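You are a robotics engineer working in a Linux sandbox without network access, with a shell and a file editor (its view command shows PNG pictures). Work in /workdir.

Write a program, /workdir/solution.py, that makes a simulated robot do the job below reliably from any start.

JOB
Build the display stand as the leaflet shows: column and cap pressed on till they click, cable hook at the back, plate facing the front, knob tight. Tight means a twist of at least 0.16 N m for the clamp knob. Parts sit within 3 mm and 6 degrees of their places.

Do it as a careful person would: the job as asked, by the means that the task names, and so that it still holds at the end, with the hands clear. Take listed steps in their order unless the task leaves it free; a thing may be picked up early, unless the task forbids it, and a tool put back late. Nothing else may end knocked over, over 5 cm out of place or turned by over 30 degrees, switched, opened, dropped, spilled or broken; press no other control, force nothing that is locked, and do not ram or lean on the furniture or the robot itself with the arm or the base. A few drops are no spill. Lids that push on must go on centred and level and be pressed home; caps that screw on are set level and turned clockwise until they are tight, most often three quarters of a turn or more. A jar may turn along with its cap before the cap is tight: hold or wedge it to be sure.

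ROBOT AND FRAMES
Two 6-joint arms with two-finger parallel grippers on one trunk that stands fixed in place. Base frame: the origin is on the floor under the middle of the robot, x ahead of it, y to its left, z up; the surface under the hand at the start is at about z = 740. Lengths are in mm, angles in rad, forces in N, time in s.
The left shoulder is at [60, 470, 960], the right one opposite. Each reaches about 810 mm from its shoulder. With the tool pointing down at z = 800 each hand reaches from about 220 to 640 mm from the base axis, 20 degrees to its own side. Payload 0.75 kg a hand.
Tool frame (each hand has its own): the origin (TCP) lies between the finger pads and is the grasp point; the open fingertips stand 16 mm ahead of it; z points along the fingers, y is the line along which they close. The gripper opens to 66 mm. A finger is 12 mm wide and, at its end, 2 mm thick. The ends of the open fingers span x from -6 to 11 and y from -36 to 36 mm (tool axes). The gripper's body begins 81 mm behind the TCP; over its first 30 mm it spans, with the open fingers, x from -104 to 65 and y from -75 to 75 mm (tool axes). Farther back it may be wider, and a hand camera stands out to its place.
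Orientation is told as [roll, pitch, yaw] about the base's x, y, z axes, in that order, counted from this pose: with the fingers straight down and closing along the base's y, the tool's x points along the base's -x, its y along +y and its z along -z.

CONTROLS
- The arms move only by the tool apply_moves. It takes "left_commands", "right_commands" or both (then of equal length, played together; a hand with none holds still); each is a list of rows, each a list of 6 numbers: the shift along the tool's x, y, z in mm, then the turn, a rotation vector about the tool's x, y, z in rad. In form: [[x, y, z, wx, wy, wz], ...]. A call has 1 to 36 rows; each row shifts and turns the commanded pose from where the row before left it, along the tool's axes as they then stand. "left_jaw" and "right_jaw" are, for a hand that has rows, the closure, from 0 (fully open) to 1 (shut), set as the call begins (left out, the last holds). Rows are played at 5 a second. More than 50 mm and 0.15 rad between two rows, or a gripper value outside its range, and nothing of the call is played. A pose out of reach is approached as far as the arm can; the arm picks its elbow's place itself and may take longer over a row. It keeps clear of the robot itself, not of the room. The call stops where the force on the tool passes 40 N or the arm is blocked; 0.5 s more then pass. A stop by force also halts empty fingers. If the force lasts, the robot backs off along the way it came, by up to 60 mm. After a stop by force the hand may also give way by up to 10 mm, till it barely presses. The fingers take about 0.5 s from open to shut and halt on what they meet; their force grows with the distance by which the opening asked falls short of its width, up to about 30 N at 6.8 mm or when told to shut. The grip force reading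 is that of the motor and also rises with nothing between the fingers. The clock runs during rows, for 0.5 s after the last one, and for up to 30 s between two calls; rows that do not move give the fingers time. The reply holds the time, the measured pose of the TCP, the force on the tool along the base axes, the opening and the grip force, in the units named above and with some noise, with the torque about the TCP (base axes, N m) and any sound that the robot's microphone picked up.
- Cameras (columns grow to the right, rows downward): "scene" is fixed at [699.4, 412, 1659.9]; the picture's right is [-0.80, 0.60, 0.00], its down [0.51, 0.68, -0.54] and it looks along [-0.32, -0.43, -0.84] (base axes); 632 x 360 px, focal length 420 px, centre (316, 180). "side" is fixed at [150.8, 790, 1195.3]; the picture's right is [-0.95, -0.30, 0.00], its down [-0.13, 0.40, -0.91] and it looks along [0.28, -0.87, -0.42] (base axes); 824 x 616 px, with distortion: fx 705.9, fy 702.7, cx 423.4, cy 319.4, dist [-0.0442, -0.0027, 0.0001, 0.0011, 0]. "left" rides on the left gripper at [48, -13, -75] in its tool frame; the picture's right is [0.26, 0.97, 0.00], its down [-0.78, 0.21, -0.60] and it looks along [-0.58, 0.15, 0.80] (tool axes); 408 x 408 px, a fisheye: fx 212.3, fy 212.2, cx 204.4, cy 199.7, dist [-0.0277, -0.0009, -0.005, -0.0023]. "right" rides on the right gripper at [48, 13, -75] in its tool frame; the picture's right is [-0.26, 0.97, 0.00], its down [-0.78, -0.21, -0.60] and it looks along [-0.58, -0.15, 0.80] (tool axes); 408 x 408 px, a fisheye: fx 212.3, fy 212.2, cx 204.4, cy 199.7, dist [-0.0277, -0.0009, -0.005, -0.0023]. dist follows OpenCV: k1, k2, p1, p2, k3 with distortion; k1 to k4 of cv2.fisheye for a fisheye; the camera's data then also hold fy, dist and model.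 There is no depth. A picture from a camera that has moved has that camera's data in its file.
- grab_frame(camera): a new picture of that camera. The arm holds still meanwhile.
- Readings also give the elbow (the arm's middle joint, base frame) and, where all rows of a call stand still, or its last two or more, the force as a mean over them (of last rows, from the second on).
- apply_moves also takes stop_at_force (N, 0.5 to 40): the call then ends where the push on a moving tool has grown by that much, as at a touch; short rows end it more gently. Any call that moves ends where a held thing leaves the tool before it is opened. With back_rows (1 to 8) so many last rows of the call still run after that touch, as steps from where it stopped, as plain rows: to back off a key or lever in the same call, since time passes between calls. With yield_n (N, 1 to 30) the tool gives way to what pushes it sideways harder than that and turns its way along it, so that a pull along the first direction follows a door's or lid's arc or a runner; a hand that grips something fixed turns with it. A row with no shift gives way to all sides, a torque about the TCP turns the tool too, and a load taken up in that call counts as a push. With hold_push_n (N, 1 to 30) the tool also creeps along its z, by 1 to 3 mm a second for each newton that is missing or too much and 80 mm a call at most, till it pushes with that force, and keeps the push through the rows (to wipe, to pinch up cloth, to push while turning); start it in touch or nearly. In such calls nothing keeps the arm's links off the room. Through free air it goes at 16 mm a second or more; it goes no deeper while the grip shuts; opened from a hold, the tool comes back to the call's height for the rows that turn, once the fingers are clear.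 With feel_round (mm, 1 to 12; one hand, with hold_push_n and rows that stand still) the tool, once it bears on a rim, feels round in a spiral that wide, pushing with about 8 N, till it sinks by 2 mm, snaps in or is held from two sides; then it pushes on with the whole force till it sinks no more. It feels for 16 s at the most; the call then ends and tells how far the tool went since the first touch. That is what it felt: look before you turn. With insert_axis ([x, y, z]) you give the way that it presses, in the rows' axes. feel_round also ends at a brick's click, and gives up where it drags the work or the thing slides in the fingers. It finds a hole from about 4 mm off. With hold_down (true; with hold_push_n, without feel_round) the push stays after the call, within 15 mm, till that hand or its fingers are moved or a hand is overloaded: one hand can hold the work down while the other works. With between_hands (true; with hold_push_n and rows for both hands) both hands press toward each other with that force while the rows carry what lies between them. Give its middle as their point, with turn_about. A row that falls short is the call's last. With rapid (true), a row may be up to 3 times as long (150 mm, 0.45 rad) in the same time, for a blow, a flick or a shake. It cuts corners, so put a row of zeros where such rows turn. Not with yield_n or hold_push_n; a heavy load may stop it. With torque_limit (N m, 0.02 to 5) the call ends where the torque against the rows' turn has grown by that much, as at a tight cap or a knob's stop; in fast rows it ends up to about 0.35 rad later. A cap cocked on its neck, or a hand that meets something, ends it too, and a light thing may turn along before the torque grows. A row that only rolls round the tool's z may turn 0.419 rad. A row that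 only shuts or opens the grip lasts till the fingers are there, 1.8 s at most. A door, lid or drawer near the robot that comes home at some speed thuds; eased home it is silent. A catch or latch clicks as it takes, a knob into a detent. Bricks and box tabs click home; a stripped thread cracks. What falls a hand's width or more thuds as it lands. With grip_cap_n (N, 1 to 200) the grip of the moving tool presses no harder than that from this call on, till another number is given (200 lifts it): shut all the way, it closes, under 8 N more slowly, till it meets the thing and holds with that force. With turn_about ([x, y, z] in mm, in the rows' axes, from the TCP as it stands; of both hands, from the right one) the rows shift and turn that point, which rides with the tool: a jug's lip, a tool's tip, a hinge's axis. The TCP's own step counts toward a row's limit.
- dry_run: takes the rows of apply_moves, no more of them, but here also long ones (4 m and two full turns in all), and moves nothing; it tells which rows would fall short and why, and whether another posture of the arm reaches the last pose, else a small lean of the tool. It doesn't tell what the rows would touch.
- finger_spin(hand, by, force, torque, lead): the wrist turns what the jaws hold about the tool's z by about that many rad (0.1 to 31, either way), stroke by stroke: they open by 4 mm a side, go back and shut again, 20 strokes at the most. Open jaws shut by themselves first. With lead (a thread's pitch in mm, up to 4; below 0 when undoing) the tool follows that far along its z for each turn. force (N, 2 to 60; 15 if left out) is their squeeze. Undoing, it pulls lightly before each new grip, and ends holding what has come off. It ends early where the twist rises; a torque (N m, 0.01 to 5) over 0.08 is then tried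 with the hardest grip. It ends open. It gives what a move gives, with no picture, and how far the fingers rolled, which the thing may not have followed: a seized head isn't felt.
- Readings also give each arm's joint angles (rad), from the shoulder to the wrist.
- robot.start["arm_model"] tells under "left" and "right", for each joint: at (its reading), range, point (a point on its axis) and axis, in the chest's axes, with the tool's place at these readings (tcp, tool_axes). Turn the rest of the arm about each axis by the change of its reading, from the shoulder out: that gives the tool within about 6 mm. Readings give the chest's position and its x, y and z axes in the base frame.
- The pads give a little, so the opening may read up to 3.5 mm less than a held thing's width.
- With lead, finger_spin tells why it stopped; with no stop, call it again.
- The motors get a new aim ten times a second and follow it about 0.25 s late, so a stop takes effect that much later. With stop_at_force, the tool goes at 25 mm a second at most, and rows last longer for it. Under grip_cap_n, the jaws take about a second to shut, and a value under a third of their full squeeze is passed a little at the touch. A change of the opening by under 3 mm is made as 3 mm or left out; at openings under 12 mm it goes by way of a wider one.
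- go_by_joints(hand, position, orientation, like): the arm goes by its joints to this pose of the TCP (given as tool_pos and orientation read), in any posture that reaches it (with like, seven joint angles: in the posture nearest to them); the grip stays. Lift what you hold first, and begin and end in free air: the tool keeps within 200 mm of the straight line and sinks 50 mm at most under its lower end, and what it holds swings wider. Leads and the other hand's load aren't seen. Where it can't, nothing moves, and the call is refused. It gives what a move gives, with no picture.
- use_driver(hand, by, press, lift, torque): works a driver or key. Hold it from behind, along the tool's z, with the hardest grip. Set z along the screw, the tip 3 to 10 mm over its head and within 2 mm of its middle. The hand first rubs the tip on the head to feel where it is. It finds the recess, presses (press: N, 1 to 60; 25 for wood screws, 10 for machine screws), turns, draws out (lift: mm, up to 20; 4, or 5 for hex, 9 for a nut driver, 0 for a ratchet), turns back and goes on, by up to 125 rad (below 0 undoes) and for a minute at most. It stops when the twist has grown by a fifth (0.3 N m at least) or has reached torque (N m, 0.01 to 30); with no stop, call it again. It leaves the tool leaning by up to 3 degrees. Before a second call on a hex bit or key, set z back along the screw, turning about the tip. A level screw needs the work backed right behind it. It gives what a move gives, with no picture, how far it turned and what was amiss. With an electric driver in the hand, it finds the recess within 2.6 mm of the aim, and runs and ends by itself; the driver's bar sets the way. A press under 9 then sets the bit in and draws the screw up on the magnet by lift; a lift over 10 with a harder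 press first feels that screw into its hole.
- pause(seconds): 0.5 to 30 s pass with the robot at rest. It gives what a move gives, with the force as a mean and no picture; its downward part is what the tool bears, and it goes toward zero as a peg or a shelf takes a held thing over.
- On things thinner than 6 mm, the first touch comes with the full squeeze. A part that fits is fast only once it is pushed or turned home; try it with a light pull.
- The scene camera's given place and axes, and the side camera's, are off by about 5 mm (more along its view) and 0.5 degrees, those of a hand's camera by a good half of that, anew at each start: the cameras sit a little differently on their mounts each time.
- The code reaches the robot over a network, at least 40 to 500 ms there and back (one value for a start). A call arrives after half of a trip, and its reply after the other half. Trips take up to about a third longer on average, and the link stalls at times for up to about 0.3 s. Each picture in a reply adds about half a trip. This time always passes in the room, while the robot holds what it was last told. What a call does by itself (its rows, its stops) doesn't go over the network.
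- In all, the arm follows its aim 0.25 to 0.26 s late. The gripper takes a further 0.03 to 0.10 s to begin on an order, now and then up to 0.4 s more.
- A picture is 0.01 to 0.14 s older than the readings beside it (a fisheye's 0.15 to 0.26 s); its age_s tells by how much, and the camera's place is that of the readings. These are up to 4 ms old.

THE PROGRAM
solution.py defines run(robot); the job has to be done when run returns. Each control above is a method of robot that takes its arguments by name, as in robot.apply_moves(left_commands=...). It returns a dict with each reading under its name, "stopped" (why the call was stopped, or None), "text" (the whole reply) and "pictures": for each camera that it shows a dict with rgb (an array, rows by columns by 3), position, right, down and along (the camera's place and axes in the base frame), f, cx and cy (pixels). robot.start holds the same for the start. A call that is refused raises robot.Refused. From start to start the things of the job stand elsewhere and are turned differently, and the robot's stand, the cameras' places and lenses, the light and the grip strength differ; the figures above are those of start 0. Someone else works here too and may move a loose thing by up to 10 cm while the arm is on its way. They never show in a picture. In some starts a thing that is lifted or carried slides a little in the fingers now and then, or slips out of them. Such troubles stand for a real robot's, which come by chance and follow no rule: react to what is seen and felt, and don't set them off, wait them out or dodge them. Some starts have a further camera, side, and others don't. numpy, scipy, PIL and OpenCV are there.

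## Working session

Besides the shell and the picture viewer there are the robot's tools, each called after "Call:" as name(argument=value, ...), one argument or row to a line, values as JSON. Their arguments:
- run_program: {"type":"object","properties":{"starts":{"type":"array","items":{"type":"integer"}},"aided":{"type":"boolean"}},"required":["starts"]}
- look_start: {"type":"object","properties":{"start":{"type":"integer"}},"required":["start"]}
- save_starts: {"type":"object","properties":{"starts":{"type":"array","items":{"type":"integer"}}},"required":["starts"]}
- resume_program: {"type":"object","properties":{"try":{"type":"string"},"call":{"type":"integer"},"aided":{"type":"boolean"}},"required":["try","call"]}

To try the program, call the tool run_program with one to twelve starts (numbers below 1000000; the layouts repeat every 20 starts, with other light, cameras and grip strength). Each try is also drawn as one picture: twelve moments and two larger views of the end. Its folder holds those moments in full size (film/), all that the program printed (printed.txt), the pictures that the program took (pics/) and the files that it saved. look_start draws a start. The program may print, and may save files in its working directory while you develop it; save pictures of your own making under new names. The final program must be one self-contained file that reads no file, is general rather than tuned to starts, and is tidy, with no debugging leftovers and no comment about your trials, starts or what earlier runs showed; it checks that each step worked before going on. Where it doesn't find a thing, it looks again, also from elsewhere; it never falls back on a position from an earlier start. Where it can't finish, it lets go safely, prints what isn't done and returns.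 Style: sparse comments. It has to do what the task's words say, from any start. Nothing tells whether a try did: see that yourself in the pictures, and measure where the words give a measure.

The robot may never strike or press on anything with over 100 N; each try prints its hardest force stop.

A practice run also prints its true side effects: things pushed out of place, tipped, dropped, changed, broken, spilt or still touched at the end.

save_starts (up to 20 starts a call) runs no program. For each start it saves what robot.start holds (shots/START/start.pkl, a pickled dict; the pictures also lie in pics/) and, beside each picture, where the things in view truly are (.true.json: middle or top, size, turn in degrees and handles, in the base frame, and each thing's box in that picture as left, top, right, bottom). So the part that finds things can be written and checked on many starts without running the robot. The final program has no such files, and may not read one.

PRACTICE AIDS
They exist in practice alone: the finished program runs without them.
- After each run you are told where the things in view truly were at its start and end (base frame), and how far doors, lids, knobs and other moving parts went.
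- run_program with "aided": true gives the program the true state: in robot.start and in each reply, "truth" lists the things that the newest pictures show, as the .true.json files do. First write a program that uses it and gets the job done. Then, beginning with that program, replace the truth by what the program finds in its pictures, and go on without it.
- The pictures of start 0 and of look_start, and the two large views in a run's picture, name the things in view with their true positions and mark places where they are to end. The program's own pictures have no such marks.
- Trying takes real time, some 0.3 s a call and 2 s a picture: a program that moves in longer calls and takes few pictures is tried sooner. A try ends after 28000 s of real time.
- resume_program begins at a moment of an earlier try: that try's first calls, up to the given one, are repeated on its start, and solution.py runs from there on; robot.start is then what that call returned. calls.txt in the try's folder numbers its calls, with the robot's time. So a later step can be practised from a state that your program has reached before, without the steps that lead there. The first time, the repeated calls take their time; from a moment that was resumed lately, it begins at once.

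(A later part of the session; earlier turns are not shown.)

```bash
cd /workdir && cat src/head.py src/geo.py src/shape.py src/parts.py
```

```text
"""Builds the display stand with two arms, guided by the cameras on their hands."""
import itertools

import cv2
import numpy as np
from scipy import ndimage
from scipy.spatial import ConvexHull
from scipy.spatial.transform import Rotation

TABLE, BOARD_TOP = 740.0, 748.0
UP = np.array([0.0, 0.0, 1.0])
DOWN = np.diag([-1.0, 1.0, -1.0])


class Trouble(Exception):
    """A step did not work out as planned."""


# Geometry

def unit(v):
    v = np.asarray(v, float)
    return v / (np.linalg.norm(v, axis=-1, keepdims=True) + 1e-12)


def norm(v):
    return np.linalg.norm(v, axis=-1)


def dot(a, b):
    return np.einsum("...i,...i->...", a, b)


def wrap(a, period=2 * np.pi):
    return (a + period / 2) % period - period / 2


def about(axis, angle):
    i, j = (axis + 1) % 3, (axis + 2) % 3
    R = np.zeros(np.shape(angle) + (3, 3))
    R[..., axis, axis] = 1
    R[..., i, i] = R[..., j, j] = np.cos(angle)
    R[..., j, i], R[..., i, j] = np.sin(angle), -np.sin(angle)
    return R


def rx(angle):
    return about(0, angle)


def ry(angle):
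    return about(1, angle)


def rz(angle):
    return about(2, angle)


def rotvec(w):
    return Rotation.from_rotvec(np.array(w, float)).as_matrix()


def pose(p=(0, 0, 0), R=np.eye(3)):
    T = np.zeros(np.broadcast_shapes(np.shape(p)[:-1], R.shape[:-2]) + (4, 4))
    T[..., :3, :3], T[..., :3, 3], T[..., 3, 3] = R, p, 1
    return T


def inv(T):
    R = np.swapaxes(T[..., :3, :3], -1, -2)
    return pose(-(R @ T[..., :3, 3:])[..., 0], R)


def apply(T, P):
    shift = T[..., :3, 3] if np.ndim(P) == 1 else T[..., None, :3, 3]
    return np.asarray(P, float) @ np.swapaxes(T[..., :3, :3], -1, -2) + shift


def difference(A, B):
    D = inv(A) @ B
    return np.concatenate([D[..., :3, 3], Rotation.from_matrix(D[..., :3, :3]).as_rotvec()], -1)


def moved(T, d):
    return T @ pose(d[..., :3], rotvec(d[..., 3:]))


def raised(T, height):
    return pose(np.multiply.outer(height, UP)) @ T


def backed(T, distance):
    return T @ pose(np.multiply.outer(distance, -UP))


def adjoint(T):
    R = T[:3, :3]
    return np.block([[R, np.cross(T[:3, 3], R.T).T], [np.zeros((3, 3)), R]])


def heading(T):
    return np.arctan2(T[..., 1, 0], T[..., 0, 0])


def lean(T):
    return np.arccos(np.clip(T[..., 2, 2], -1, 1))


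def aim(p, yaw=0.0, tilt=0.0):
    """A tool pose whose fingers point down, and by the tilt toward the yaw."""
    return pose(p, rz(yaw) @ ry(-np.asarray(tilt)) @ DOWN)


def line(A, B, step=8.0, turn=0.06):
    d = difference(A, B)
    count = int(max(norm(d[:3]) / step, norm(d[3:]) / turn)) + 1
    return moved(A, np.linspace(0, 1, count + 1)[1:, None] * d)


# Arm kinematics

UPPER, FORE, HAND, ELBOW_OFFSET = 305.9, 300.0, 199.7, 0.197
WRIST_TO_TOOL = np.array([[0.0, 0, 1], [0, 1, 0], [-1, 0, 0]])
SIDE = {"left": -1.0, "right": 1.0}
LOWEST = np.array([-2.9, -1.7, ELBOW_OFFSET + 0.3, -2.9, -1.7, -2.93])
HIGHEST = np.array([2.9, 1.17, 2.85, 2.9, 2.1, 2.93])


def shoulder(hand):
    return np.array([60.0, -470.0 * SIDE[hand], 960.0])


def links(hand, q):
    """The poses of the forearm, at the elbow, and of the tool."""
    s = SIDE[hand]
    plane = rz(s * q[..., 0])
    elbow = shoulder(hand) + (plane @ ry(q[..., 1] + ELBOW_OFFSET))[..., 2] * UPPER
    fore = plane @ ry(q[..., 1] + q[..., 2] - np.pi / 2)
    R = fore @ rx(s * q[..., 3]) @ ry(q[..., 4]) @ rx(s * q[..., 5]) @ WRIST_TO_TOOL
    return pose(elbow, fore), pose(elbow + fore[..., 0] * FORE + R[..., 2] * HAND, R)


def forward(hand, q):
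    return links(hand, q)[1]


def inverse(hand, T, near=None):
    """Joint angles for tool poses; out of reach, the elbow comes out straight."""
    s = SIDE[hand]
    w = T[..., :3, 3] - T[..., :3, 2] * HAND - shoulder(hand)
    d = norm(w).clip(20, UPPER + FORE - 1e-6)
    azimuth = np.arctan2(w[..., 1], w[..., 0])
    bend = np.pi - np.arccos((UPPER ** 2 + FORE ** 2 - d * d) / (2 * UPPER * FORE))
    rise = np.arcsin(unit(w)[..., 2]) + np.arccos((UPPER ** 2 + d * d - FORE ** 2) / (2 * UPPER * d))
    M = np.swapaxes(rz(azimuth) @ ry(bend - rise), -1, -2) @ T[..., :3, :3] @ WRIST_TO_TOOL.T
    q = np.stack([s * azimuth, np.pi / 2 - ELBOW_OFFSET - rise, bend + ELBOW_OFFSET,
                  s * np.arctan2(M[..., 1, 0], -M[..., 2, 0]), np.arccos(np.clip(M[..., 0, 0], -1, 1)),
                  s * np.arctan2(M[..., 0, 1], M[..., 0, 2])], -1)
    flip = np.abs(q[..., 3]) > 2.2 if near is None else np.abs(q[..., 3] - near[..., 3]) > np.pi / 2
    return np.where(flip[..., None], wrap(q * [1, 1, 1, 1, -1, 1] + [0, 0, 0, np.pi, 0, np.pi]), q)


def strain(q):
    """A cost that grows toward a stretched arm or a straight wrist, and is infinite beyond the joints' range."""
    cost = 8 * np.clip(0.8 - q[..., 2], 0, None) ** 2 + 25 * np.clip(0.45 - np.abs(q[..., 4]), 0, None) ** 2
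    cost = cost + 0.03 * (q[..., 3] ** 2 + q[..., 5] ** 2) + 0.3 * (q[..., 4] < 0)
    return np.where(((q > LOWEST) & (q < HIGHEST)).all(-1), cost, np.inf)


# Shapes

def rect(x0, x1, y0, y1, r=0.0):
    e = 1e-3
    return np.array([[x1 - r + e, y0 + r], [x1 - r + e, y1 - r + e], [x0 + r, y1 - r + e], [x0 + r, y0 + r]])


def square(size, r=0.0):
    return rect(-size / 2, size / 2, -size / 2, size / 2, r)


def planes_of(points):
    return np.unique(ConvexHull(points).equations.round(4), axis=0)


def lift(xy, z):
    xy = np.asarray(xy, float)
    return np.concatenate([xy, np.full(xy.shape[:-1] + (1,), float(z))], -1)


def side_normals(core):
    d = unit(np.roll(core, -1, 0) - core)
    return np.c_[d[:, 1], -d[:, 0]]


def corner_arcs(core, count):
    """For each corner of a polygon, outward directions that sweep round it."""
    n = side_normals(core)
    a1 = np.arctan2(n[:, 1], n[:, 0])
    a0 = np.roll(a1, 1)
    a = a0[:, None] + ((a1 - a0) % (2 * np.pi))[:, None] * np.asarray(count)
    return np.stack([np.cos(a), np.sin(a)], -1)


class Shape:
    """Convex pieces (some with a bore) and points along their rounded edges."""

    def __init__(self, step=1.5):
        self.step = step
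        self.pieces, self.corners, self.rows = [], [], []

    def solid(self, points, bore=None):
        self.pieces.append((planes_of(points), bore))
        self.corners.append(np.asarray(points, float))

    def edge(self, a, b, n1, n2, radius=0.0, weight=1.0):
        a, b = np.asarray(a, float), np.asarray(b, float)
        length = np.linalg.norm(b - a)
        count = int(round(length / self.step))
        for f in (np.arange(count) + 0.5) / max(count, 1):
            self.rows.append(np.r_[a + f * (b - a), (b - a) / length, unit(n1), unit(n2), radius, weight])

    def rim(self, core, r, z, up, slope, fillet, weight, inward=False, frame=np.eye(4), painted=False):
        normals = side_normals(core)
        spots = []
        for a, b, n in zip(core, np.roll(core, -1, 0), normals):
            count = int(round(np.linalg.norm(b - a) / self.step))
            spots += [(a + (b - a) * (i + 0.5) / count + r * n, n) for i in range(count)]
        count = int(round(r * np.pi / 2 / self.step))
        if count:
            for c, arc in zip(core, corner_arcs(core, (np.arange(count) + 0.5) / count)):
                spots += [(c + r * n, n) for n in arc]
        for p, n in spots:
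            side = unit(lift(-n if inward else n, slope))
            top = unit(side + 0.05 * UP) if painted else up * UP
            a = lift(p, z) - fillet * (side + top) / (1 + side @ top)
            R = frame[:3, :3]
            self.rows.append(np.r_[apply(frame, a), R @ [-n[1], n[0], 0], R @ side, R @ top, fillet, weight])

    def prism(self, core, r, z0, z1, taper=0.0, fillet=0.7, bore=None, rims=(1.0, 1.0), sides=1.0, frame=np.eye(4)):
        """A polygon grown by r, between two heights; its top is narrower by taper on each side."""
        normals = side_normals(core)
        before = np.roll(normals, 1, 0)
        round_one = np.ptp(core, axis=0).max() < 0.1
        top = core if round_one else core - taper * (normals + before) / (1 + dot(normals, before))[:, None]
        r_top = r - taper if round_one else r
        slope = taper / (z1 - z0)
        arcs = corner_arcs(core, np.linspace(0, 1, 5 if r > 5 else 3))
        points = np.concatenate([lift(core[:, None] + r * arcs, z0), lift(top[:, None] + r_top * arcs, z1)])
        hole = None
        if bore is not None:
            around = (bore[0][:, None] + bore[1] * corner_arcs(bore[0], np.linspace(0, 1, 4))).reshape(-1, 2)
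            hole = planes_of(apply(frame, np.r_[lift(around, z0 - 50), lift(around, z1 + 50)]))
        self.solid(apply(frame, points.reshape(-1, 3)), hole)
        for ring, radius, z, up, weight in ((core, r, z0, -1, rims[0]), (top, r_top, z1, 1, rims[1])):
            if weight:
                self.rim(ring, radius, z, up, slope, fillet, weight, frame=frame)
                if bore is not None:
                    self.rim(bore[0], bore[1], z, up, 0.0, min(fillet, 0.5), weight, True, frame)
        if sides:
            R = frame[:3, :3]
            for a, b, n1, n2 in zip(core, top, before, normals):
                self.edge(apply(frame, lift(a, z0 + fillet)), apply(frame, lift(b, z1 - fillet)),
                          R @ lift(n1, slope), R @ lift(n2, slope), (r + r_top) / 2, sides)

    def wire(self, path, radius):
        path = np.asarray(path, float)
        for a, b in zip(path, path[1:]):
            out, up = unit(np.cross(b - a, [0, 0, 1])), np.array([0, 0, 1.0])
            for n1, n2 in ((out, up), (up, -out), (-out, -up), (-up, out)):
                self.edge(a, b, n1, n2, radius)
            self.solid([end + 0.9 * radius * n for end in (a, b) for n in (out, up, -out, -up)])

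    def box(self, x0, x1, y0, y1, z0, z1):
        self.solid(list(itertools.product((x0, x1), (y0, y1), (z0, z1))))

    def done(self):
        E = np.array(self.rows).reshape(-1, 14)
        n1, n2, r = E[:, 6:9], E[:, 9:12], E[:, 12:13]
        buried = [self.distance(E[:, :3] + a * (r + 0.4) - 0.3 * b) < 0 for a, b in ((n1, n2), (n2, n1))]
        E = E[~buried[0] & ~buried[1]]
        self.axis, self.along, self.n1, self.n2 = E[:, 0:3], E[:, 3:6], E[:, 6:9], E[:, 9:12]
        self.radius, self.weight = E[:, 12], E[:, 13]
        self.points = np.concatenate(self.corners)
        self.centre, self.half = (self.points.min(0) + self.points.max(0)) / 2, np.ptp(self.points, axis=0) / 2
        self.reach = np.linalg.norm(self.points - self.centre, axis=1).max()
        return self

    def blocked(self, P, eye, margin=0.0):
        """Which of the straight lines from the points P to the eye pass through this shape."""
        hit = np.zeros(len(P), bool)
        margin = np.reshape(margin, (-1, 1))
        for planes, bore in self.pieces:
            t0, t1 = span(planes, P, eye, margin)
            inside = t0 < t1
            if bore is not None and inside.any():
                s0, s1 = span(bore, P, eye, -margin)
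                inside &= (t0 < s0) | (t1 > s1)
            hit |= inside
        return hit

    def distance(self, P):
        """Roughly how far the points lie outside the shape."""
        best = np.full(P.shape[:-1], np.inf)
        for planes, bore in self.pieces:
            d = (P @ planes[:, :3].T + planes[:, 3]).max(-1)
            if bore is not None:
                d = np.maximum(d, -(P @ bore[:, :3].T + bore[:, 3]).max(-1))
            best = np.minimum(best, d)
        return best

    def skin(self, spacing):
        """Points spread over the surface."""
        spots = []
        for corners in self.corners:
            for a, b, c in corners[ConvexHull(corners).simplices]:
                n = int(max(norm(a - b), norm(b - c), norm(c - a)) / (0.6 * spacing)) + 1
                i, j = np.triu_indices(n + 1)
                spots.append(a + np.outer(i, b - a) / n + np.outer(j - i, c - a) / n)
        spots = np.concatenate([self.points] + spots)
        return spots[np.unique(np.floor(spots / spacing), axis=0, return_index=True)[1]]

    def outline(self, eye, stride=1):
        """The edge points seen from the eye: place, direction, outward side, weight, whether a contour."""
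        k = slice(stride // 2, None, stride)
        a, t, n1, n2, r, w = self.axis[k], self.along[k], self.n1[k], self.n2[k], self.radius[k], self.weight[k]
        v = eye - a
        front1, front2 = dot(n1, v) > r, dot(n2, v) > r
        contour = front1 != front2
        keep = contour | (front1 & front2 & (r < 1.6))
        a, t, n1, n2, r, w, v, contour = (x[keep] for x in (a, t, n1, n2, r, w, v, contour))
        v = v - dot(v, t)[:, None] * t
        sine = np.clip(r / (np.linalg.norm(v, axis=1) + 1e-9), 0, 1)[:, None]
        m = unit(np.cross(t, v))
        m *= np.sign(dot(m, n1 + n2))[:, None]
        m = np.where(contour[:, None], m * np.sqrt(1 - sine ** 2) + unit(v) * sine, unit(n1 + n2))
        p = a + r[:, None] * m
        keep = ~self.blocked(p + m * (0.25 + 0.45 * np.minimum(r, 1.6))[:, None], eye)
        return p[keep], t[keep], m[keep], w[keep], contour[keep]


def span(planes, P, eye, margin):
    start = P @ planes[:, :3].T + planes[:, 3] - margin
    rate = (eye - P) @ planes[:, :3].T
    rate = np.where(np.abs(rate) < 1e-9, 1e-9, rate)
    t = -start / rate
    return np.where(rate < 0, t, 0).max(1).clip(0, None), np.where(rate > 0, t, 1).min(1).clip(None, 1)


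# The parts, in mm: each has its origin at the bottom of its bore or stub, and x toward the stand's front

FOOT_TOP, STUB_TOP, COLUMN_LENGTH, STUD_X, STUD_TOP = 14.0, 56.0, 200.0, 70.0, 79.0
PLATE_PEG, WASHER_PEG = np.array([-90.0, 190.0]), np.array([-90.0, 285.0])


def disc(r):
    return square(2 * r, r), r


def sleeve(width, height, r=4.5, taper=0.0):
    s = Shape()
    s.prism(square(width, r), r, 0, height, taper=taper, bore=(square(37.5, 0.5), 0.5))
    return s


def make_shapes():
    s = {name: Shape() for name in ("column", "washer", "plate", "cap", "knob")}
    s["board"] = Shape(3.0)
    s["board"].prism(rect(-150.2, 150.2, -320.4, 320.4, 13), 13, -8, 0, fillet=1.0, rims=(0.3, 1), sides=0)
    s["foot"] = Shape(2.0)
    s["foot"].prism(np.array([[119.5, -78.3], [119.5, 78.3], [-9.4, 49.4], [-9.4, -49.4]]), 25.5, 0, FOOT_TOP,
                    fillet=3.0, rims=(0.4, 1))
    s["foot"].prism(square(28.7, 0.3), 0.3, FOOT_TOP, 48.2, fillet=0.1, rims=(0.5, 0))
    s["foot"].prism(square(28.7, 0.3), 0.3, 48.2, STUB_TOP, taper=1.75, fillet=0.1, rims=(0, 1))
    bore = square(29.3, 0.5), 0.5
    s["column"].prism(square(36, 4), 4, 0, COLUMN_LENGTH, fillet=0.3, bore=bore)
    s["column"].rim(square(36, 4), 4, 12, 1, 0, 0, 1, painted=True)
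    s["boot"] = sleeve(56.4, 19.8, taper=5.0)
    s["clip"] = sleeve(47, 14)
    s["clip"].wire(lift([[-23.5, -12], [-42, -12], [-47.4, -6.4], [-47.4, 6.4], [-42, 12], [-32, 12]], 7), 2.8)
    s["spacer"] = sleeve(45, 35, 4.2)
    s["arm"] = sleeve(49, 34.2)
    s["arm"].prism(rect(22, STUD_X, -13, 13, 0.1), 0.1, 0, 34.2, sides=0)
    s["arm"].prism(square(26, 13) + [STUD_X, 0], 13, 0, 34.2)
    s["arm"].prism(square(7.2, 3.6) + [STUD_X, 0], 3.6, 34.2, STUD_TOP, rims=(0, 1))
    s["washer"].prism(*disc(12.9), 0, 5, bore=disc(4.3))
    s["plate"].prism(*disc(12.9), 0, 26.2, bore=disc(4.1))
    s["plate"].prism(rect(7, 46, -7, 7, 0.5), 0.5, 0, 26.2, sides=0)
    s["plate"].prism(square(92, 9), 9, 45, 48.2, frame=pose([0, 0, 13.2], ry(np.pi / 2)), fillet=0.5)
    s["cap"].prism(square(27, 1), 1, 0, 6, rims=(0.5, 0))
    s["cap"].prism(square(37, 3.7), 3.7, 6, 18, fillet=2.0)
    s["knob"].prism(*disc(15.7), 5, 17, bore=disc(3.9))
    s["knob"].prism(*disc(9), 0, 5, bore=disc(3.9), rims=(0.3, 0), sides=0)
    return {name: shape.done() for name, shape in s.items()}


def make_finger():
    """One finger, with y counted from its gripping face."""
    s = Shape()
    s.solid([[7.6, 0, 16], [-1.1, 0, 15.4], [7.6, 1.5, 16], [-1.1, 1.5, 15.4], [10.1, 3.95, 12], [-25.1, 6.9, -52],
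             [19.5, 6, -40], [19.5, 26, -40], [-22, 7.5, -60], [-22, 26, -60], [20, 8, -60], [20, 26, -60]])
    s.solid([[x, y, z] for y in (7.5, 26.5) for x, z in ((19, -40), (26, -46), (29.5, -52), (28, -58), (19, -62))])
    s.box(-18, 21, 8, 26.5, -81, -60)
    return s.done()


def make_hand(side):
    s = Shape()
    for box in ((-22, 24, -75, 75, -100, -78), (36, 66, 13 * side - 15, 13 * side + 15, -98, -70),
                (-104, -58, -22, 22, -135, -92), (-60, -20, -15, 15, -135, -105),
                (-25, 30, -30, 30, -160, -100), (-25, 25, -25, 25, -220, -160)):
        s.box(*box)
    return s.done()


def finger_edges(width):
    s = Shape(1.0)
    s.corners = [FINGER.points]
    for side in (1, -1):
        for a, b, n1, n2, weight in (([7.6, 0.05, 16], [-1.1, 0, 15.4], [0, -1, 0], [0, 0, 1], 2),
                                     ([-1.75, 0.37, 12], [-25.1, 6.9, -52], [0, -1, 0.1], [-1, 0, 0.3], 1),
                                     ([10.1, 3.95, 12], [17.5, 20.1, -25], [1, 0, 0.2], [0, 1, 0.3], 1)):
            flip, shift = np.array([1, side, 1]), np.array([0, width / 2, 0])
            s.edge((a + shift) * flip, (b + shift) * flip, n1 * flip, n2 * flip, weight=weight)
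    return s.done()


def block(*box):
    s = Shape()
    s.box(*box)
    return s.done()


SHAPES = make_shapes()
FINGER = make_finger()
```

```bash
cd /workdir && cat src/view.py src/belief.py
```

```text
# Pictures

LENS_CIRCLE = 1.055


class View:
    """One picture of a hand's fisheye camera; its node is the camera's pose in the room."""

    def __init__(self, picture, node, mount, width):
        self.rgb = np.ascontiguousarray(picture["rgb"])
        self.image = self.rgb.astype(np.float32)
        self.f = np.array([picture["f"], picture["fy"]])
        self.c = np.array([picture["cx"], picture["cy"]])
        self.dist = np.asarray(picture["dist"], float)
        self.node, self.mount, self.width = node, mount, width
        self.screens = []

    def project(self, P):
        k = self.dist
        r = np.hypot(P[..., 0], P[..., 1]) + 1e-9
        t = np.arctan2(r, P[..., 2])
        t2 = np.minimum(t, 1.3) ** 2
        scale = t * (1 + t2 * (k[0] + t2 * (k[1] + t2 * (k[2] + t2 * k[3])))) / r
        return P[..., :2] * scale[..., None] * self.f + self.c

    def rays(self, uv):
        xy = (np.asarray(uv, float) - self.c) / self.f
        t = rd = norm(xy) + 1e-9
        k = self.dist
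        for _ in range(6):
            t2 = np.minimum(t, 1.3) ** 2
            t = rd / (1 + t2 * (k[0] + t2 * (k[1] + t2 * (k[2] + t2 * k[3]))))
        return np.concatenate([xy * (np.sin(t) / rd)[..., None], np.cos(t)[..., None]], -1)

    def inside(self, uv, border=4):
        framed = ((uv > border) & (uv < np.array(self.rgb.shape[1::-1]) - 1 - border)).all(-1)
        return framed & (norm(uv - self.c) < LENS_CIRCLE * self.f[0] - border)

    def sample(self, uv, image):
        flat = uv.reshape(-1, 2).astype(np.float32)
        count = len(flat)
        flat = np.concatenate([flat, np.zeros((1024 - count % 1024, 2), np.float32)])
        out = cv2.remap(image, flat.reshape(-1, 1024, 2), None, cv2.INTER_LINEAR, borderMode=cv2.BORDER_REPLICATE)
        return out.reshape((len(flat),) + image.shape[2:])[:count].reshape(uv.shape[:-1] + image.shape[2:])

    def behind_hand(self, P, margin=1.2):
        """Which points, given in the camera's frame, the gripper hides."""
        Q, eye = apply(self.mount, P), self.mount[:3, 3]
        hidden = unit(Q - eye)[:, 2] < 0.07
        for s in (1, -1):
            flip, shift = np.array([1, s, 1]), np.array([0, self.width / 2, 0])
            hidden |= FINGER.blocked(Q * flip - shift, eye * flip - shift, margin)
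        return hidden

    def hidden(self, P, others):
        """Which points, given in the camera's frame, are out of view."""
        hidden = ~self.inside(self.project(P))
        hidden[~hidden] = self.behind_hand(P[~hidden])
        for shape, T in self.screens + list(others):
            X = inv(T) @ self.node.T
            Q, eye = apply(X, P), X[:3, 3]
            share = np.clip((Q - eye) @ (shape.centre - eye) / (dot(Q - eye, Q - eye) + 1e-9), 0, 1)
            near = ~hidden & (norm(eye + share[:, None] * (Q - eye) - shape.centre) < shape.reach)
            if near.any():
                hidden[near] = shape.blocked(Q[near], eye)
        return hidden

    def edges(self, shape, X, others=(), spacing=3.0):
        """The visible edge points of a shape whose pose in the camera's frame is X."""
        eye = inv(X)[:3, 3]
        near = max(norm(eye - shape.centre) - 0.5 * shape.reach, 60)
        found = shape.outline(eye, max(1, int(round(spacing * near / self.f[0] / shape.step))))
        P = apply(X, found[0] + 0.5 * found[2])
        keep = self.inside(self.project(P)) if others is None else ~self.hidden(P, others)
        return [column[keep] for column in found]

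    def linearise(self, X, p, t, m):
        """Pixel places, outward pixel normals, and the pixels gained along these by small moves of the shape."""
        pc = apply(X, p)
        uv = self.project(pc)
        J = np.stack([(self.project(pc + 0.01 * e) - uv) / 0.01 for e in X[:3, :3].T], -1)
        d = unit(np.einsum("nij,nj->ni", J, t))
        n = np.c_[d[:, 1], -d[:, 0]]
        n *= np.where(dot(n, np.einsum("nij,nj->ni", J, m)) < 0, -1, 1)[:, None]
        g = np.einsum("ni,nij->nj", n, J)
        return uv, n, np.c_[g, np.cross(p, g)]

    def search(self, uv, n, spread):
        """The offset of the likeliest picture edge near each point, and its strength from 0 to 1."""
        reach = np.ceil(2.2 * spread + 0.5) + 1
        s = np.arange(-reach, reach + 0.01, 0.5)
        sideways = np.array([-1.5, -0.5, 0.5, 1.5])[:, None] * np.c_[-n[:, 1], n[:, 0]][:, None, None]
        colour = self.sample(uv[:, None, None] + s[:, None, None] * n[:, None, None] + sideways, self.image).mean(2)
        step = norm(colour[:, 3:] - colour[:, :-3]) / np.sqrt(3)
        level = (colour[:, 3:] + colour[:, :-3]).mean(-1) / 2
        strength = (step ** 2 / (step ** 2 + (3.0 + 0.08 * level) ** 2))[:, 1:-1]
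        s = ((s[3:] + s[:-3]) / 2)[1:-1]
        a, b, c = step[:, :-2], step[:, 1:-1], step[:, 2:]
        merit = np.where((b >= a) & (b > c), strength * b ** 0.3, 0) * np.exp(-0.5 * (s / (1.3 * spread)) ** 2)
        k = np.arange(len(uv)), merit.argmax(1)
        offset = s[k[1]] + 0.25 * np.clip((a[k] - c[k]) / np.minimum(a[k] - 2 * b[k] + c[k], -1e-6), -1, 1)
        return offset, strength[k] * (merit[k] > 0)


# Estimation: one Kalman filter over the arms' errors, the cameras and the things

STATES = 6 * 56
FINE, WIDE = (2.5, 2, 1.5, 1.2, 1, 1), (7, 6, 5, 4, 3, 2, 1.5, 1.2, 1, 1)


def spread_of(shift, turn):
    return np.r_[np.broadcast_to(shift, 3), np.broadcast_to(turn, 3)]


class Guess:
    """A pose, and how it changes with the filter's state."""

    def __init__(self, T, J=np.zeros((6, STATES))):
        self.T, self.J = T, J

    def __matmul__(self, other):
        other = other if isinstance(other, Guess) else Guess(other)
        return Guess(self.T @ other.T, adjoint(inv(other.T)) @ self.J + other.J)

    def inverse(self):
        return Guess(inv(self.T), -adjoint(self.T) @ self.J)


class Node:
    """A pose that is known only roughly."""

    def __init__(self, belief, guess, sigma):
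        self.belief = belief
        self.index = min(set(range(STATES // 6)) - set(belief.nodes))
        self.slot = slice(6 * self.index, 6 * self.index + 6)
        belief.nodes[self.index] = self
        self.become(guess, sigma)

    def become(self, guess, sigma):
        guess = guess if isinstance(guess, Guess) else Guess(guess)
        P, k = self.belief.P, self.slot
        cross = guess.J @ P
        own = cross @ guess.J.T + np.diag(np.square(sigma))
        P[k], P[:, k] = cross, cross.T
        P[k, k] = own
        self.T = guess.T.copy()

    def loosen(self, sigma):
        self.become(self.guess(), sigma)

    def guess(self):
        J = np.zeros((6, STATES))
        J[:, self.slot] = np.eye(6)
        return Guess(self.T, J)

    def nudge(self, d):
        self.T = moved(self.T, d)

    def forget(self):
        self.become(self.T, np.zeros(6))
        del self.belief.nodes[self.index]


class Offsets(Node):
    """Six joint offsets, kept where other nodes keep their pose."""

    def nudge(self, d):
        self.T = self.T + d


class Thing(Node):
    """A part, with its pose counted from its parent: the room (None), a hand or another part."""

    def __init__(self, belief, kind, guess, sigma, parent=None):
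        super().__init__(belief, guess, sigma)
        self.kind, self.shape, self.parent = kind, SHAPES[kind], parent

    def place(self):
        return self.parent.place() @ self.guess() if self.parent else self.guess()

    def where(self):
        return self.parent.where() @ self.T if self.parent else self.T

    def root(self):
        return self.parent.root() if isinstance(self.parent, Thing) else self

    def hand_to(self, parent, sigma):
        place = self.place()
        self.become(parent.place().inverse() @ place if parent else place, sigma)
        self.parent = parent


class Sight:
    """The edges of a shape in one view."""

    def __init__(self, view, shape, place, others=None):
        self.view, self.shape, self.place, self.others = view, shape, place, others
        self.score = self.count = self.support = 0.0

    def guess(self):
        return self.view.node.guess().inverse() @ self.place()

    def floor(self, X):
        eye = inv(X)[:3, 3]
        N = np.diag([0.0] * 3 + [0.004 ** 2] * 3)
        N[:3, :3] = (0.1 + 0.0008 * norm(eye)) ** 2 * np.eye(3) + 0.003 ** 2 * np.outer(eye, eye)
        return N

    def measure(self, X, spread, fresh):
        if fresh:
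            others = self.others and [(thing.shape, thing.where()) for thing in self.others]
            self.found = self.view.edges(self.shape, X, others)
        p, t, m, w, contour = self.found
        uv, n, J = self.view.linearise(X, p, t, m)
        offset, strength = self.view.search(uv, n, spread)
        self.count = w.sum()
        self.support = np.sum(w * strength * np.exp(-0.5 * (offset / 0.8) ** 2))
        self.score = self.support / (self.count + 3)
        weight = w * strength ** 2 / (1 + (offset / (0.6 * spread)) ** 2) ** 2 / spread ** 2
        J = np.c_[J, contour]
        H, b = J.T @ (J * weight[:, None]), J.T @ (weight * offset)
        # The last column lets blur thicken or thin the whole outline a little.
        gain = H[:6, 6] / (H[6, 6] + 1 / 0.25 ** 2)
        return H[:6, :6] - np.outer(gain, H[6, :6]), b[:6] - gain * b[6]


class Tie:
    """The knowledge that a pose equals a given one, within sigma along each of its axes."""

    def __init__(self, guess, T, sigma):
        self.guess, self.T, self.H = guess, T, np.diag(1 / np.square(sigma))

    def floor(self, X):
        return np.zeros((6, 6))

    def measure(self, X, spread, fresh):
        return self.H, self.H @ difference(X, self.T)


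def diagonal(blocks):
    M = np.zeros((6 * len(blocks),) * 2)
    for i, B in enumerate(blocks):
        M[6 * i:6 * i + 6, 6 * i:6 * i + 6] = B
    return M


class Belief:
    def __init__(self):
        self.P = np.zeros((STATES, STATES))
        self.nodes = {}

    def save(self):
        return self.P.copy(), [(node, node.T) for node in self.nodes.values()]

    def restore(self, saved):
        self.P = saved[0].copy()
        for node, T in saved[1]:
            node.T = T

    def sigma(self, guess):
        return np.sqrt(np.diag(guess.J @ self.P @ guess.J.T))

    def update(self, clues, spreads=FINE):
        """Moves the estimates till they agree with the clues: sights and ties."""
        if not clues:
            return
        before = [(node, node.T) for node in self.nodes.values()]
        shift, slack = np.zeros(STATES), np.zeros(6 * len(clues))
        for index, spread in enumerate(spreads):
            guesses = [clue.guess() for clue in clues]
            J = np.concatenate([g.J for g in guesses])
            N = diagonal([clue.floor(g.T) for clue, g in zip(clues, guesses)])
            found = [clue.measure(moved(g.T, own), spread, index % 2 == 0)
                     for clue, g, own in zip(clues, guesses, slack.reshape(-1, 6))]
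            H, b = diagonal([f[0] for f in found]), np.concatenate([f[1] for f in found])
            gain = self.P @ J.T
            K = np.linalg.inv(np.eye(len(b)) + H @ (J @ gain + N))
            pull = K @ (H @ (J @ shift + slack) + b)
            shift, slack = gain @ pull, N @ pull
            for node, T in before:
                node.T = T
                node.nudge(shift[node.slot])
        P = self.P - gain @ K @ H @ gain.T
        self.P = (P + P.T) / 2

    def absorb(self, sights, spreads=FINE, least=0.33):
        """Updates by those sights that fit well, and returns them."""
        saved = self.save()
        while sights:
            self.update(sights, spreads)
            good = [s for s in sights if s.score >= least]
            if all(s in good or s.count < 8 for s in sights):
                return good
            self.restore(saved)
            sights = good
        return []
```

```bash
cd /workdir && cat src/arm.py src/room.py src/plan.py
```

```text
# One arm: its calibration and its moves

DRIFT = spread_of(0.5, 0.003)
FRICTION_LAG = np.array([0.0045, 0.011, 0.006, 0.002, 0.002, 0.003])
STIFFNESS = np.array([70.0, 160.0, 200.0, 55.0, 75.0, 28.0])
OPEN = 66.0


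def camera_pose(picture):
    axes = np.c_[picture["right"], picture["down"], picture["along"]]
    return pose(picture["position"], Rotation.from_matrix(axes).as_matrix())


class Arm:
    def __init__(self, robot, belief, name):
        self.robot, self.belief, self.name = robot, belief, name
        self.root = pose(shoulder(name) - 127 * UP)
        self.offsets = Offsets(belief, np.zeros(6), np.full(6, 0.027))
        self.base = Node(belief, self.root, spread_of(2.5, 0.006))
        self.flange = Node(belief, pose([-1, 0.3, 0]), spread_of(1.5, 0.008))
        self.drift = Node(belief, pose(), DRIFT)
        self.reading = None
        self.note(robot.start)
        self.command = self.reading
        self.given_mount = inv(self.reading) @ camera_pose(robot.start["pictures"][name])
        self.mount = Node(belief, self.given_mount, spread_of(2.5, 0.006))
        self.lag, self.bias = FRICTION_LAG.copy(), np.zeros(6)
        self.body = make_hand(SIDE[name])
        self.skin = self.body.skin(12)
        self.partner = self.held = None

    def note(self, reply):
        value = {key[len(self.name) + 1:]: v for key, v in reply.items() if key.startswith(self.name + "_")}
        self.set_reading(pose(value["tool_pos"], Rotation.from_euler("xyz", value["orientation"]).as_matrix() @ DOWN))
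        self.angles = np.delete(np.array(value["joint angles"], float), 2)
        self.width, self.squeeze = value["width"], value["grasp_force"]
        self.force = np.array(value.get("mean force", value["force"]), float)

    def set_reading(self, T):
        if self.reading is not None:
            d = difference(self.reading, T)
            keep = np.exp(-(norm(d[:3]) + 150 * norm(d[3:])) / 250)
            faded = Guess(moved(pose(), keep * difference(pose(), self.drift.T)), keep * self.drift.guess().J)
            self.drift.become(faded, DRIFT * np.sqrt(1 - keep ** 2))
        self.reading = T

    def call(self, control, **options):
        reply = getattr(self.robot, control)(**options)
        for arm in (self, self.partner):
            arm.note(reply)
        return reply

    # The true pose of the tool

    def place(self):
        q = self.angles + self.offsets.T
        T = forward(self.name, q)
        J = np.zeros((6, STATES))
        J[:, self.offsets.slot] = difference(T, forward(self.name, q + 1e-5 * np.eye(6))).T / 1e-5
        rest = inv(self.root) @ self.reading @ inv(forward(self.name, self.angles))
        return self.base.guess() @ rest @ Guess(T, J) @ self.flange.guess() @ self.drift.guess()

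    def where(self):
        return self.links(self.q)[1]

    @property
    def q(self):
        return inverse(self.name, self.reading, self.angles)

    def links(self, q):
        fore, tool = self.base.T @ inv(self.root) @ np.array(links(self.name, q + self.offsets.T))
        return fore, tool @ self.flange.T @ self.drift.T

    def solve(self, G, near=None):
        """The joint readings at which the tool is truly at the poses G."""
        T = self.root @ inv(self.base.T) @ G @ inv(self.flange.T @ self.drift.T)
        return inverse(self.name, T, near) - self.offsets.T

    def picture(self):
        picture = self.robot.grab_frame(camera=self.name)["pictures"][self.name]
        self.set_reading(camera_pose(picture) @ inv(self.given_mount))
        return self.view(picture)

    def view(self, picture):
        node = Node(self.belief, self.place() @ self.mount.guess(), spread_of(0.05, 0.0004))
        return View(picture, node, self.mount.T, self.width)

    # Moves

    def play(self, poses, opening=None, **options):
        """Commands these poses, one a row. Returns why the robot stopped, or None."""
        poses = np.concatenate([line(a, b, 48, 0.145) for a, b in zip([self.command, *poses], poses)])
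        if opening is not None:
            options[self.name + "_jaw"] = float(np.clip(1 - opening / OPEN, 0, 1))
        for part in np.array_split(poses, (len(poses) + 35) // 36):
            rows = difference(np.concatenate([[self.command], part[:-1]]), part)
            self.reply = self.call("apply_moves", **{self.name + "_commands": rows.tolist()}, **options)
            self.command = part[-1]
            if self.reply["stopped"]:
                self.command = self.reading
                return self.reply["stopped"]
        return None

    def follow(self, path, opening=None, learn=True, **options):
        """Runs through joint readings, leading each moving joint by its friction, then lets the joints rest."""
        side = np.clip(np.diff(np.vstack([self.q, path]), axis=0) / 0.0006, -1, 1)
        lead = path + self.bias + side * self.lag
        stopped = self.play(forward(self.name, np.vstack([lead, lead[-1], path[-1] + self.bias])), opening, **options)
        if learn and not stopped:
            short = np.clip(path[-1] - self.q, -0.007, 0.007) * (np.abs(side[-1]) == 1) * [1, 1, 1, 0.3, 0.3, 0.3]
            self.bias = np.clip(self.bias + 0.4 * short, -0.015, 0.015)
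            self.lag = np.clip(self.lag + 0.3 * short * side[-1], 0.5 * FRICTION_LAG, 2 * FRICTION_LAG)
        return stopped

    def straight(self, G, step=8.0, **options):
        return self.follow(self.chain(line(self.where(), G, step)), **options)

    def chain(self, poses, near=None):
        path = [self.q if near is None else near]
        for G in poses:
            path.append(self.solve(G, path[-1]))
        return np.array(path[1:])

    def settle(self, G, tolerance=0.5, point=np.zeros(3), tries=6):
        """Corrects the tool's pose till a point of it is within the tolerance; height counts for less."""
        for attempt in range(tries + 1):
            T = self.where()
            error = norm((apply(G, point) - apply(T, point)) * [1, 1, 0.5])
            turn = norm(difference(T, G)[3:])
            if (error < tolerance and turn < 0.015) or attempt == tries:
                return error
            goal = pose(apply(G, point), T[:3, :3]) @ pose(-point) if turn < 0.01 else G
            self.follow(self.solve(goal, self.q)[None])

    def deflection(self, q, force, point=np.zeros(3)):
        """How far the soft joints must be commanded past q for a point of the tool to exert a force."""
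        spots = apply(forward(self.name, q + 1e-5 * np.r_[np.zeros((1, 6)), np.eye(6)]), point)
        return (spots[1:] - spots[0]) @ force / 1e-5 / 1000 / STIFFNESS

    def exert(self, G, forces, point=np.zeros(3), **options):
        """Aims at the pose G while pushing with each of the forces in turn, one a row."""
        q = self.solve(G, self.q)
        return self.play(forward(self.name, np.array([q + self.bias + self.deflection(q, f, point) for f in forces])),
                         **options)

    def relax(self):
        self.play(line(self.command, forward(self.name, self.q + self.bias), 10))

    def grip(self, opening, **options):
        self.play([self.command] * 3, opening, **options)


# Keeping clear of things

FAR = 30.0
FLOOR = block(-500, 1500, -1500, 1500, 0, TABLE)
PLATFORM = block(-200, 185, -600, 600, 700, 836)
FOREARM = block(0, FORE + 25, -32, 32, -32, 32)
JAWS = block(-25, 30, -60, 60, -80, 16)


class Cloud:
    """Points on a body, each with a margin, in small groups."""

    def __init__(self, points, margins, cell=30.0, size=16):
        group = np.unique(np.floor(points / cell), axis=0, return_inverse=True)[1].ravel()
        members = [np.flatnonzero(group == g) for g in range(group.max() + 1)]
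        index = np.array([np.resize(m[i:i + size], size) for m in members for i in range(0, len(m), size)])
        self.points, self.margins = points[index], np.broadcast_to(margins, len(points))[index]
        self.centres = self.points.mean(1)
        self.radii = (norm(self.points - self.centres[:, None]) + self.margins).max(1)

    def gap(self, poses, obstacles, limit=FAR):
        """For each pose of the body, its distance from the obstacles, up to the limit."""
        best = np.full(len(poses), float(limit))
        for shape, T in obstacles:
            local = inv(T) @ poses
            outside = np.clip(np.abs(apply(local, self.centres) - shape.centre) - shape.half, 0, None)
            i, j = np.nonzero(norm(outside) < self.radii + limit)
            if len(i):
                np.minimum.at(best, i, (shape.distance(apply(local[i], self.points[j])) - self.margins[j]).min(1))
        return best


def finger_cloud():
    fine, coarse = FINGER.skin(4), FINGER.skin(9)
    return np.r_[fine[fine[:, 2] > -10], coarse[coarse[:, 2] <= -10]]


FINGER_POINTS = finger_cloud()
FOREARM_CLOUD = Cloud(np.outer(np.arange(0, FORE + 1, 20), [1, 0, 0]), 36.0)
SKINS = {kind: shape.skin(6) for kind, shape in SHAPES.items() if kind != "board"}


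def hand_cloud(arm, width, held=None, grip=None):
    """The hand with its fingers this far apart, and a kind of part that it holds at the pose grip."""
    finger = FINGER_POINTS + [0, width / 2, 0]
    points = np.r_[finger, finger * [1, -1, 1], arm.skin]
    margins = np.clip(-points[:, 2] / 16, 0, 6)
    if held:
        points, margins = np.r_[points, apply(grip, SKINS[held])], np.r_[margins, np.zeros(len(SKINS[held]))]
    return Cloud(points, margins)


def bodies(arm):
    fore, tool = arm.links(arm.q)
    return [(arm.body, tool), (JAWS, tool), (FOREARM, fore)]


class Room:
    def __init__(self):
        self.things, self.fixtures = [], []
        self.random = np.random.default_rng(0)

    def obstacles(self, arm, skip=(), partner=True):
        things = [(t.shape, t.where()) for t in self.things if t not in skip and t.root().parent is not arm]
        return [(FLOOR, pose()), (PLATFORM, pose())] + self.fixtures + things + (bodies(arm.partner) if partner else [])

    def gap(self, arm, q, cloud, obstacles, limit=FAR):
        fore, tool = arm.links(q)
        return np.minimum(cloud.gap(tool, obstacles, limit), FOREARM_CLOUD.gap(fore, obstacles, limit))

    def route(self, arm, goal, cloud, margin=20.0):
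        """Joint readings, a row apart, that lead to the goal through free air."""
        obstacles = self.obstacles(arm)
        ends = np.array([arm.q, goal])
        tools = arm.links(ends)[1]
        room_at_ends = self.gap(arm, ends, cloud, obstacles)
        known = {}

        def free(i, j):
            if (i, j) not in known:
                path = joint_line(arm.name, stops[i], stops[j], 14, 0.1)
                away = [norm(difference(T, arm.links(path)[1]) * spread_of(1, 100)) for T in tools]
                need = np.minimum(margin, np.min(room_at_ends[:, None] - 1 + 0.2 * np.array(away), 0))
                known[i, j] = (self.gap(arm, path, cloud, obstacles) >= need).all()
            return known[i, j]

        stops = list(ends)
        for extra in (0, 10, 30, 60):
            while len(stops) < 2 + extra:
                share = self.random.choice([0, 1, self.random.random()])
                T = forward(arm.name, ends[0] + share * (ends[1] - ends[0]))
                T[:3, 3] += self.random.normal(size=3) * extra + UP * self.random.uniform(20, 200)
                T[:2, 3] += unit((shoulder(arm.name) - T[:3, 3])[:2]) * self.random.uniform(0, 120)
                q = inverse(arm.name, T, ends[0] + share * (ends[1] - ends[0]))
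                if np.isfinite(strain(q)):
                    stops.append(q)
            length = norm((np.array(stops)[:, None] - stops) * [1, 1, 1, 0.5, 0.5, 0.3]) + 0.05
            ways = [(0, 1)] + [(0, i, 1) for i in range(2, len(stops))]
            ways += [(0, i, j, 1) for i, j in itertools.permutations(range(2, len(stops)), 2)]
            for way in sorted(ways, key=lambda w: length[w[:-1], w[1:]].sum()):
                legs = sorted(zip(way, way[1:]), key=lambda leg: min(leg))
                if all(known.get(leg, True) for leg in legs) and all(free(*leg) for leg in legs):
                    return np.concatenate([joint_line(arm.name, stops[i], stops[j]) for i, j in zip(way, way[1:])])
        raise Trouble(f"no free way for the {arm.name} arm")

    def travel(self, arm, goal, opening=None):
        held = arm.held
        width = arm.width if opening is None else max(opening, arm.width)
        path = self.route(arm, goal, hand_cloud(arm, width, held and held.kind, held and held.T))
        eased = np.vstack([(arm.q + path[0]) / 2, path[:-1], (3 * path[-1] + np.vstack([arm.q, path])[-2]) / 4, goal])
        stopped = arm.follow(eased, opening, learn=False)
        if stopped:
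            raise Trouble(f"the {arm.name} arm was stopped: {stopped}")


def joint_line(hand, a, b, step=26.0, turn=0.12):
    T = forward(hand, a + np.linspace(0, 1, 9)[:, None] * (b - a))
    d = difference(T[:-1], T[1:])
    count = int(8 * max(norm(d[:, :3]).max() / step, norm(d[:, 3:]).max() / turn, np.abs(b - a).max() / 8 / 0.15)) + 1
    return a + np.linspace(0, 1, count + 1)[1:, None] * (b - a)


# Choosing grasps

PAD = np.array([3.0, 0.0, 10.0])
TURNS = {"foot": 1, "column": 4, "boot": 4, "clip": 1, "spacer": 4, "arm": 1, "washer": 24, "plate": 1, "cap": 4,
         "knob": 24}
TILTS = np.radians(np.arange(-30, 61, 7.5))
STEEP = np.radians(np.arange(-30, 121, 7.5))

# Where the pads go: point, width there, number of directions, tilts, extra cost
HOLDS = {
    "foot": [((0, 0, 32), 29, 4, TILTS, 0)],
    "column": [((0, 0, z), 36, 4, STEEP, cost) for z, cost in ((175, 0), (150, 0), (115, 0.1), (80, 0.4), (45, 0.8))],
    "boot": [((0, 0, 11), 51, 4, TILTS, 0)],
    "clip": [((0, 0, 9.5), 47, 2, TILTS, 0)],
    "spacer": [((0, 0, 21), 45, 4, STEEP, 0)],
    "arm": [((38, 0, 20), 26, 2, TILTS, 0), ((0, 0, 20), 49, 2, TILTS, 0.2)],
    "washer": [((0, 0, 3), 26, 24, TILTS, 0)],
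    "plate": [((0, 0, 17), 26, 2, TILTS, 0)],
    "cap": [((0, 0, 12), 37, 4, TILTS, 0)],
    "knob": [((0, 0, 12), 31.5, 24, [0.0], 0)],
}


class Grasps:
    """All ways to hold a kind of part. Those of one family differ only by a turn that leaves the part the same."""

    def __init__(self, kind, arm):
        rows = []
        for index, (point, width, count, tilts, cost) in enumerate(HOLDS[kind]):
            for tilt, k in itertools.product(tilts, range(count)):
                tool = aim(point, 2 * np.pi * k / count, tilt) @ pose(-PAD)
                rows.append((tool, width, cost + 0.5 * tilt ** 2 + 0.3 * (tilt < -0.01), (index, tilt, k * (TURNS[kind] == 1))))
        self.tool, self.width, self.cost = (np.array([row[i] for row in rows]) for i in range(3))
        self.family = np.unique([row[3] for row in rows], axis=0, return_inverse=True)[1].ravel()
        for width in np.unique(self.width):
            mine = np.flatnonzero(self.width == width)
            cramped = hand_cloud(arm, width + 8).gap(self.tool[mine], [(SHAPES[kind], pose())]) < 0.5
            self.cost[mine[cramped]] = np.inf

    def best_of_family(self, cost):
        best = np.full(self.family.max() + 1, np.inf)
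        np.minimum.at(best, self.family, cost)
        return best[self.family]


def opening_for(width):
    return min(width + 20, OPEN)


def pose_cost(room, arm, tools, width, obstacles, least=0.8):
    """For each row of tool poses, to be run through one after another: strain, and the risk of touching things."""
    q = arm.solve(tools[:, :1])
    q = arm.solve(tools, q)
    cost = strain(q).max(1) + 2 * (np.abs(np.diff(q, axis=1)).max((1, 2)) > 0.9)
    for opening in np.unique(width):
        k = np.flatnonzero(np.isfinite(cost) & (width == opening))
        if len(k):
            gap = room.gap(arm, q[k].reshape(-1, 6), hand_cloud(arm, opening), obstacles, 8).reshape(len(k), -1).min(1)
            cost[k] += np.where(gap < least, np.inf, 0.01 * (8 - gap) ** 2)
    return cost


def pick_cost(room, arm, grasps, part, T, lift=45.0):
    G = T @ grasps.tool
    tools = np.stack([backed(G, 50), backed(G, 25), G, raised(G, lift)], 1)
    obstacles = room.obstacles(arm, [part], partner=False)
    cost = pose_cost(room, arm, tools, np.array([opening_for(w) for w in grasps.width]), obstacles)
    return cost + grasps.cost
```

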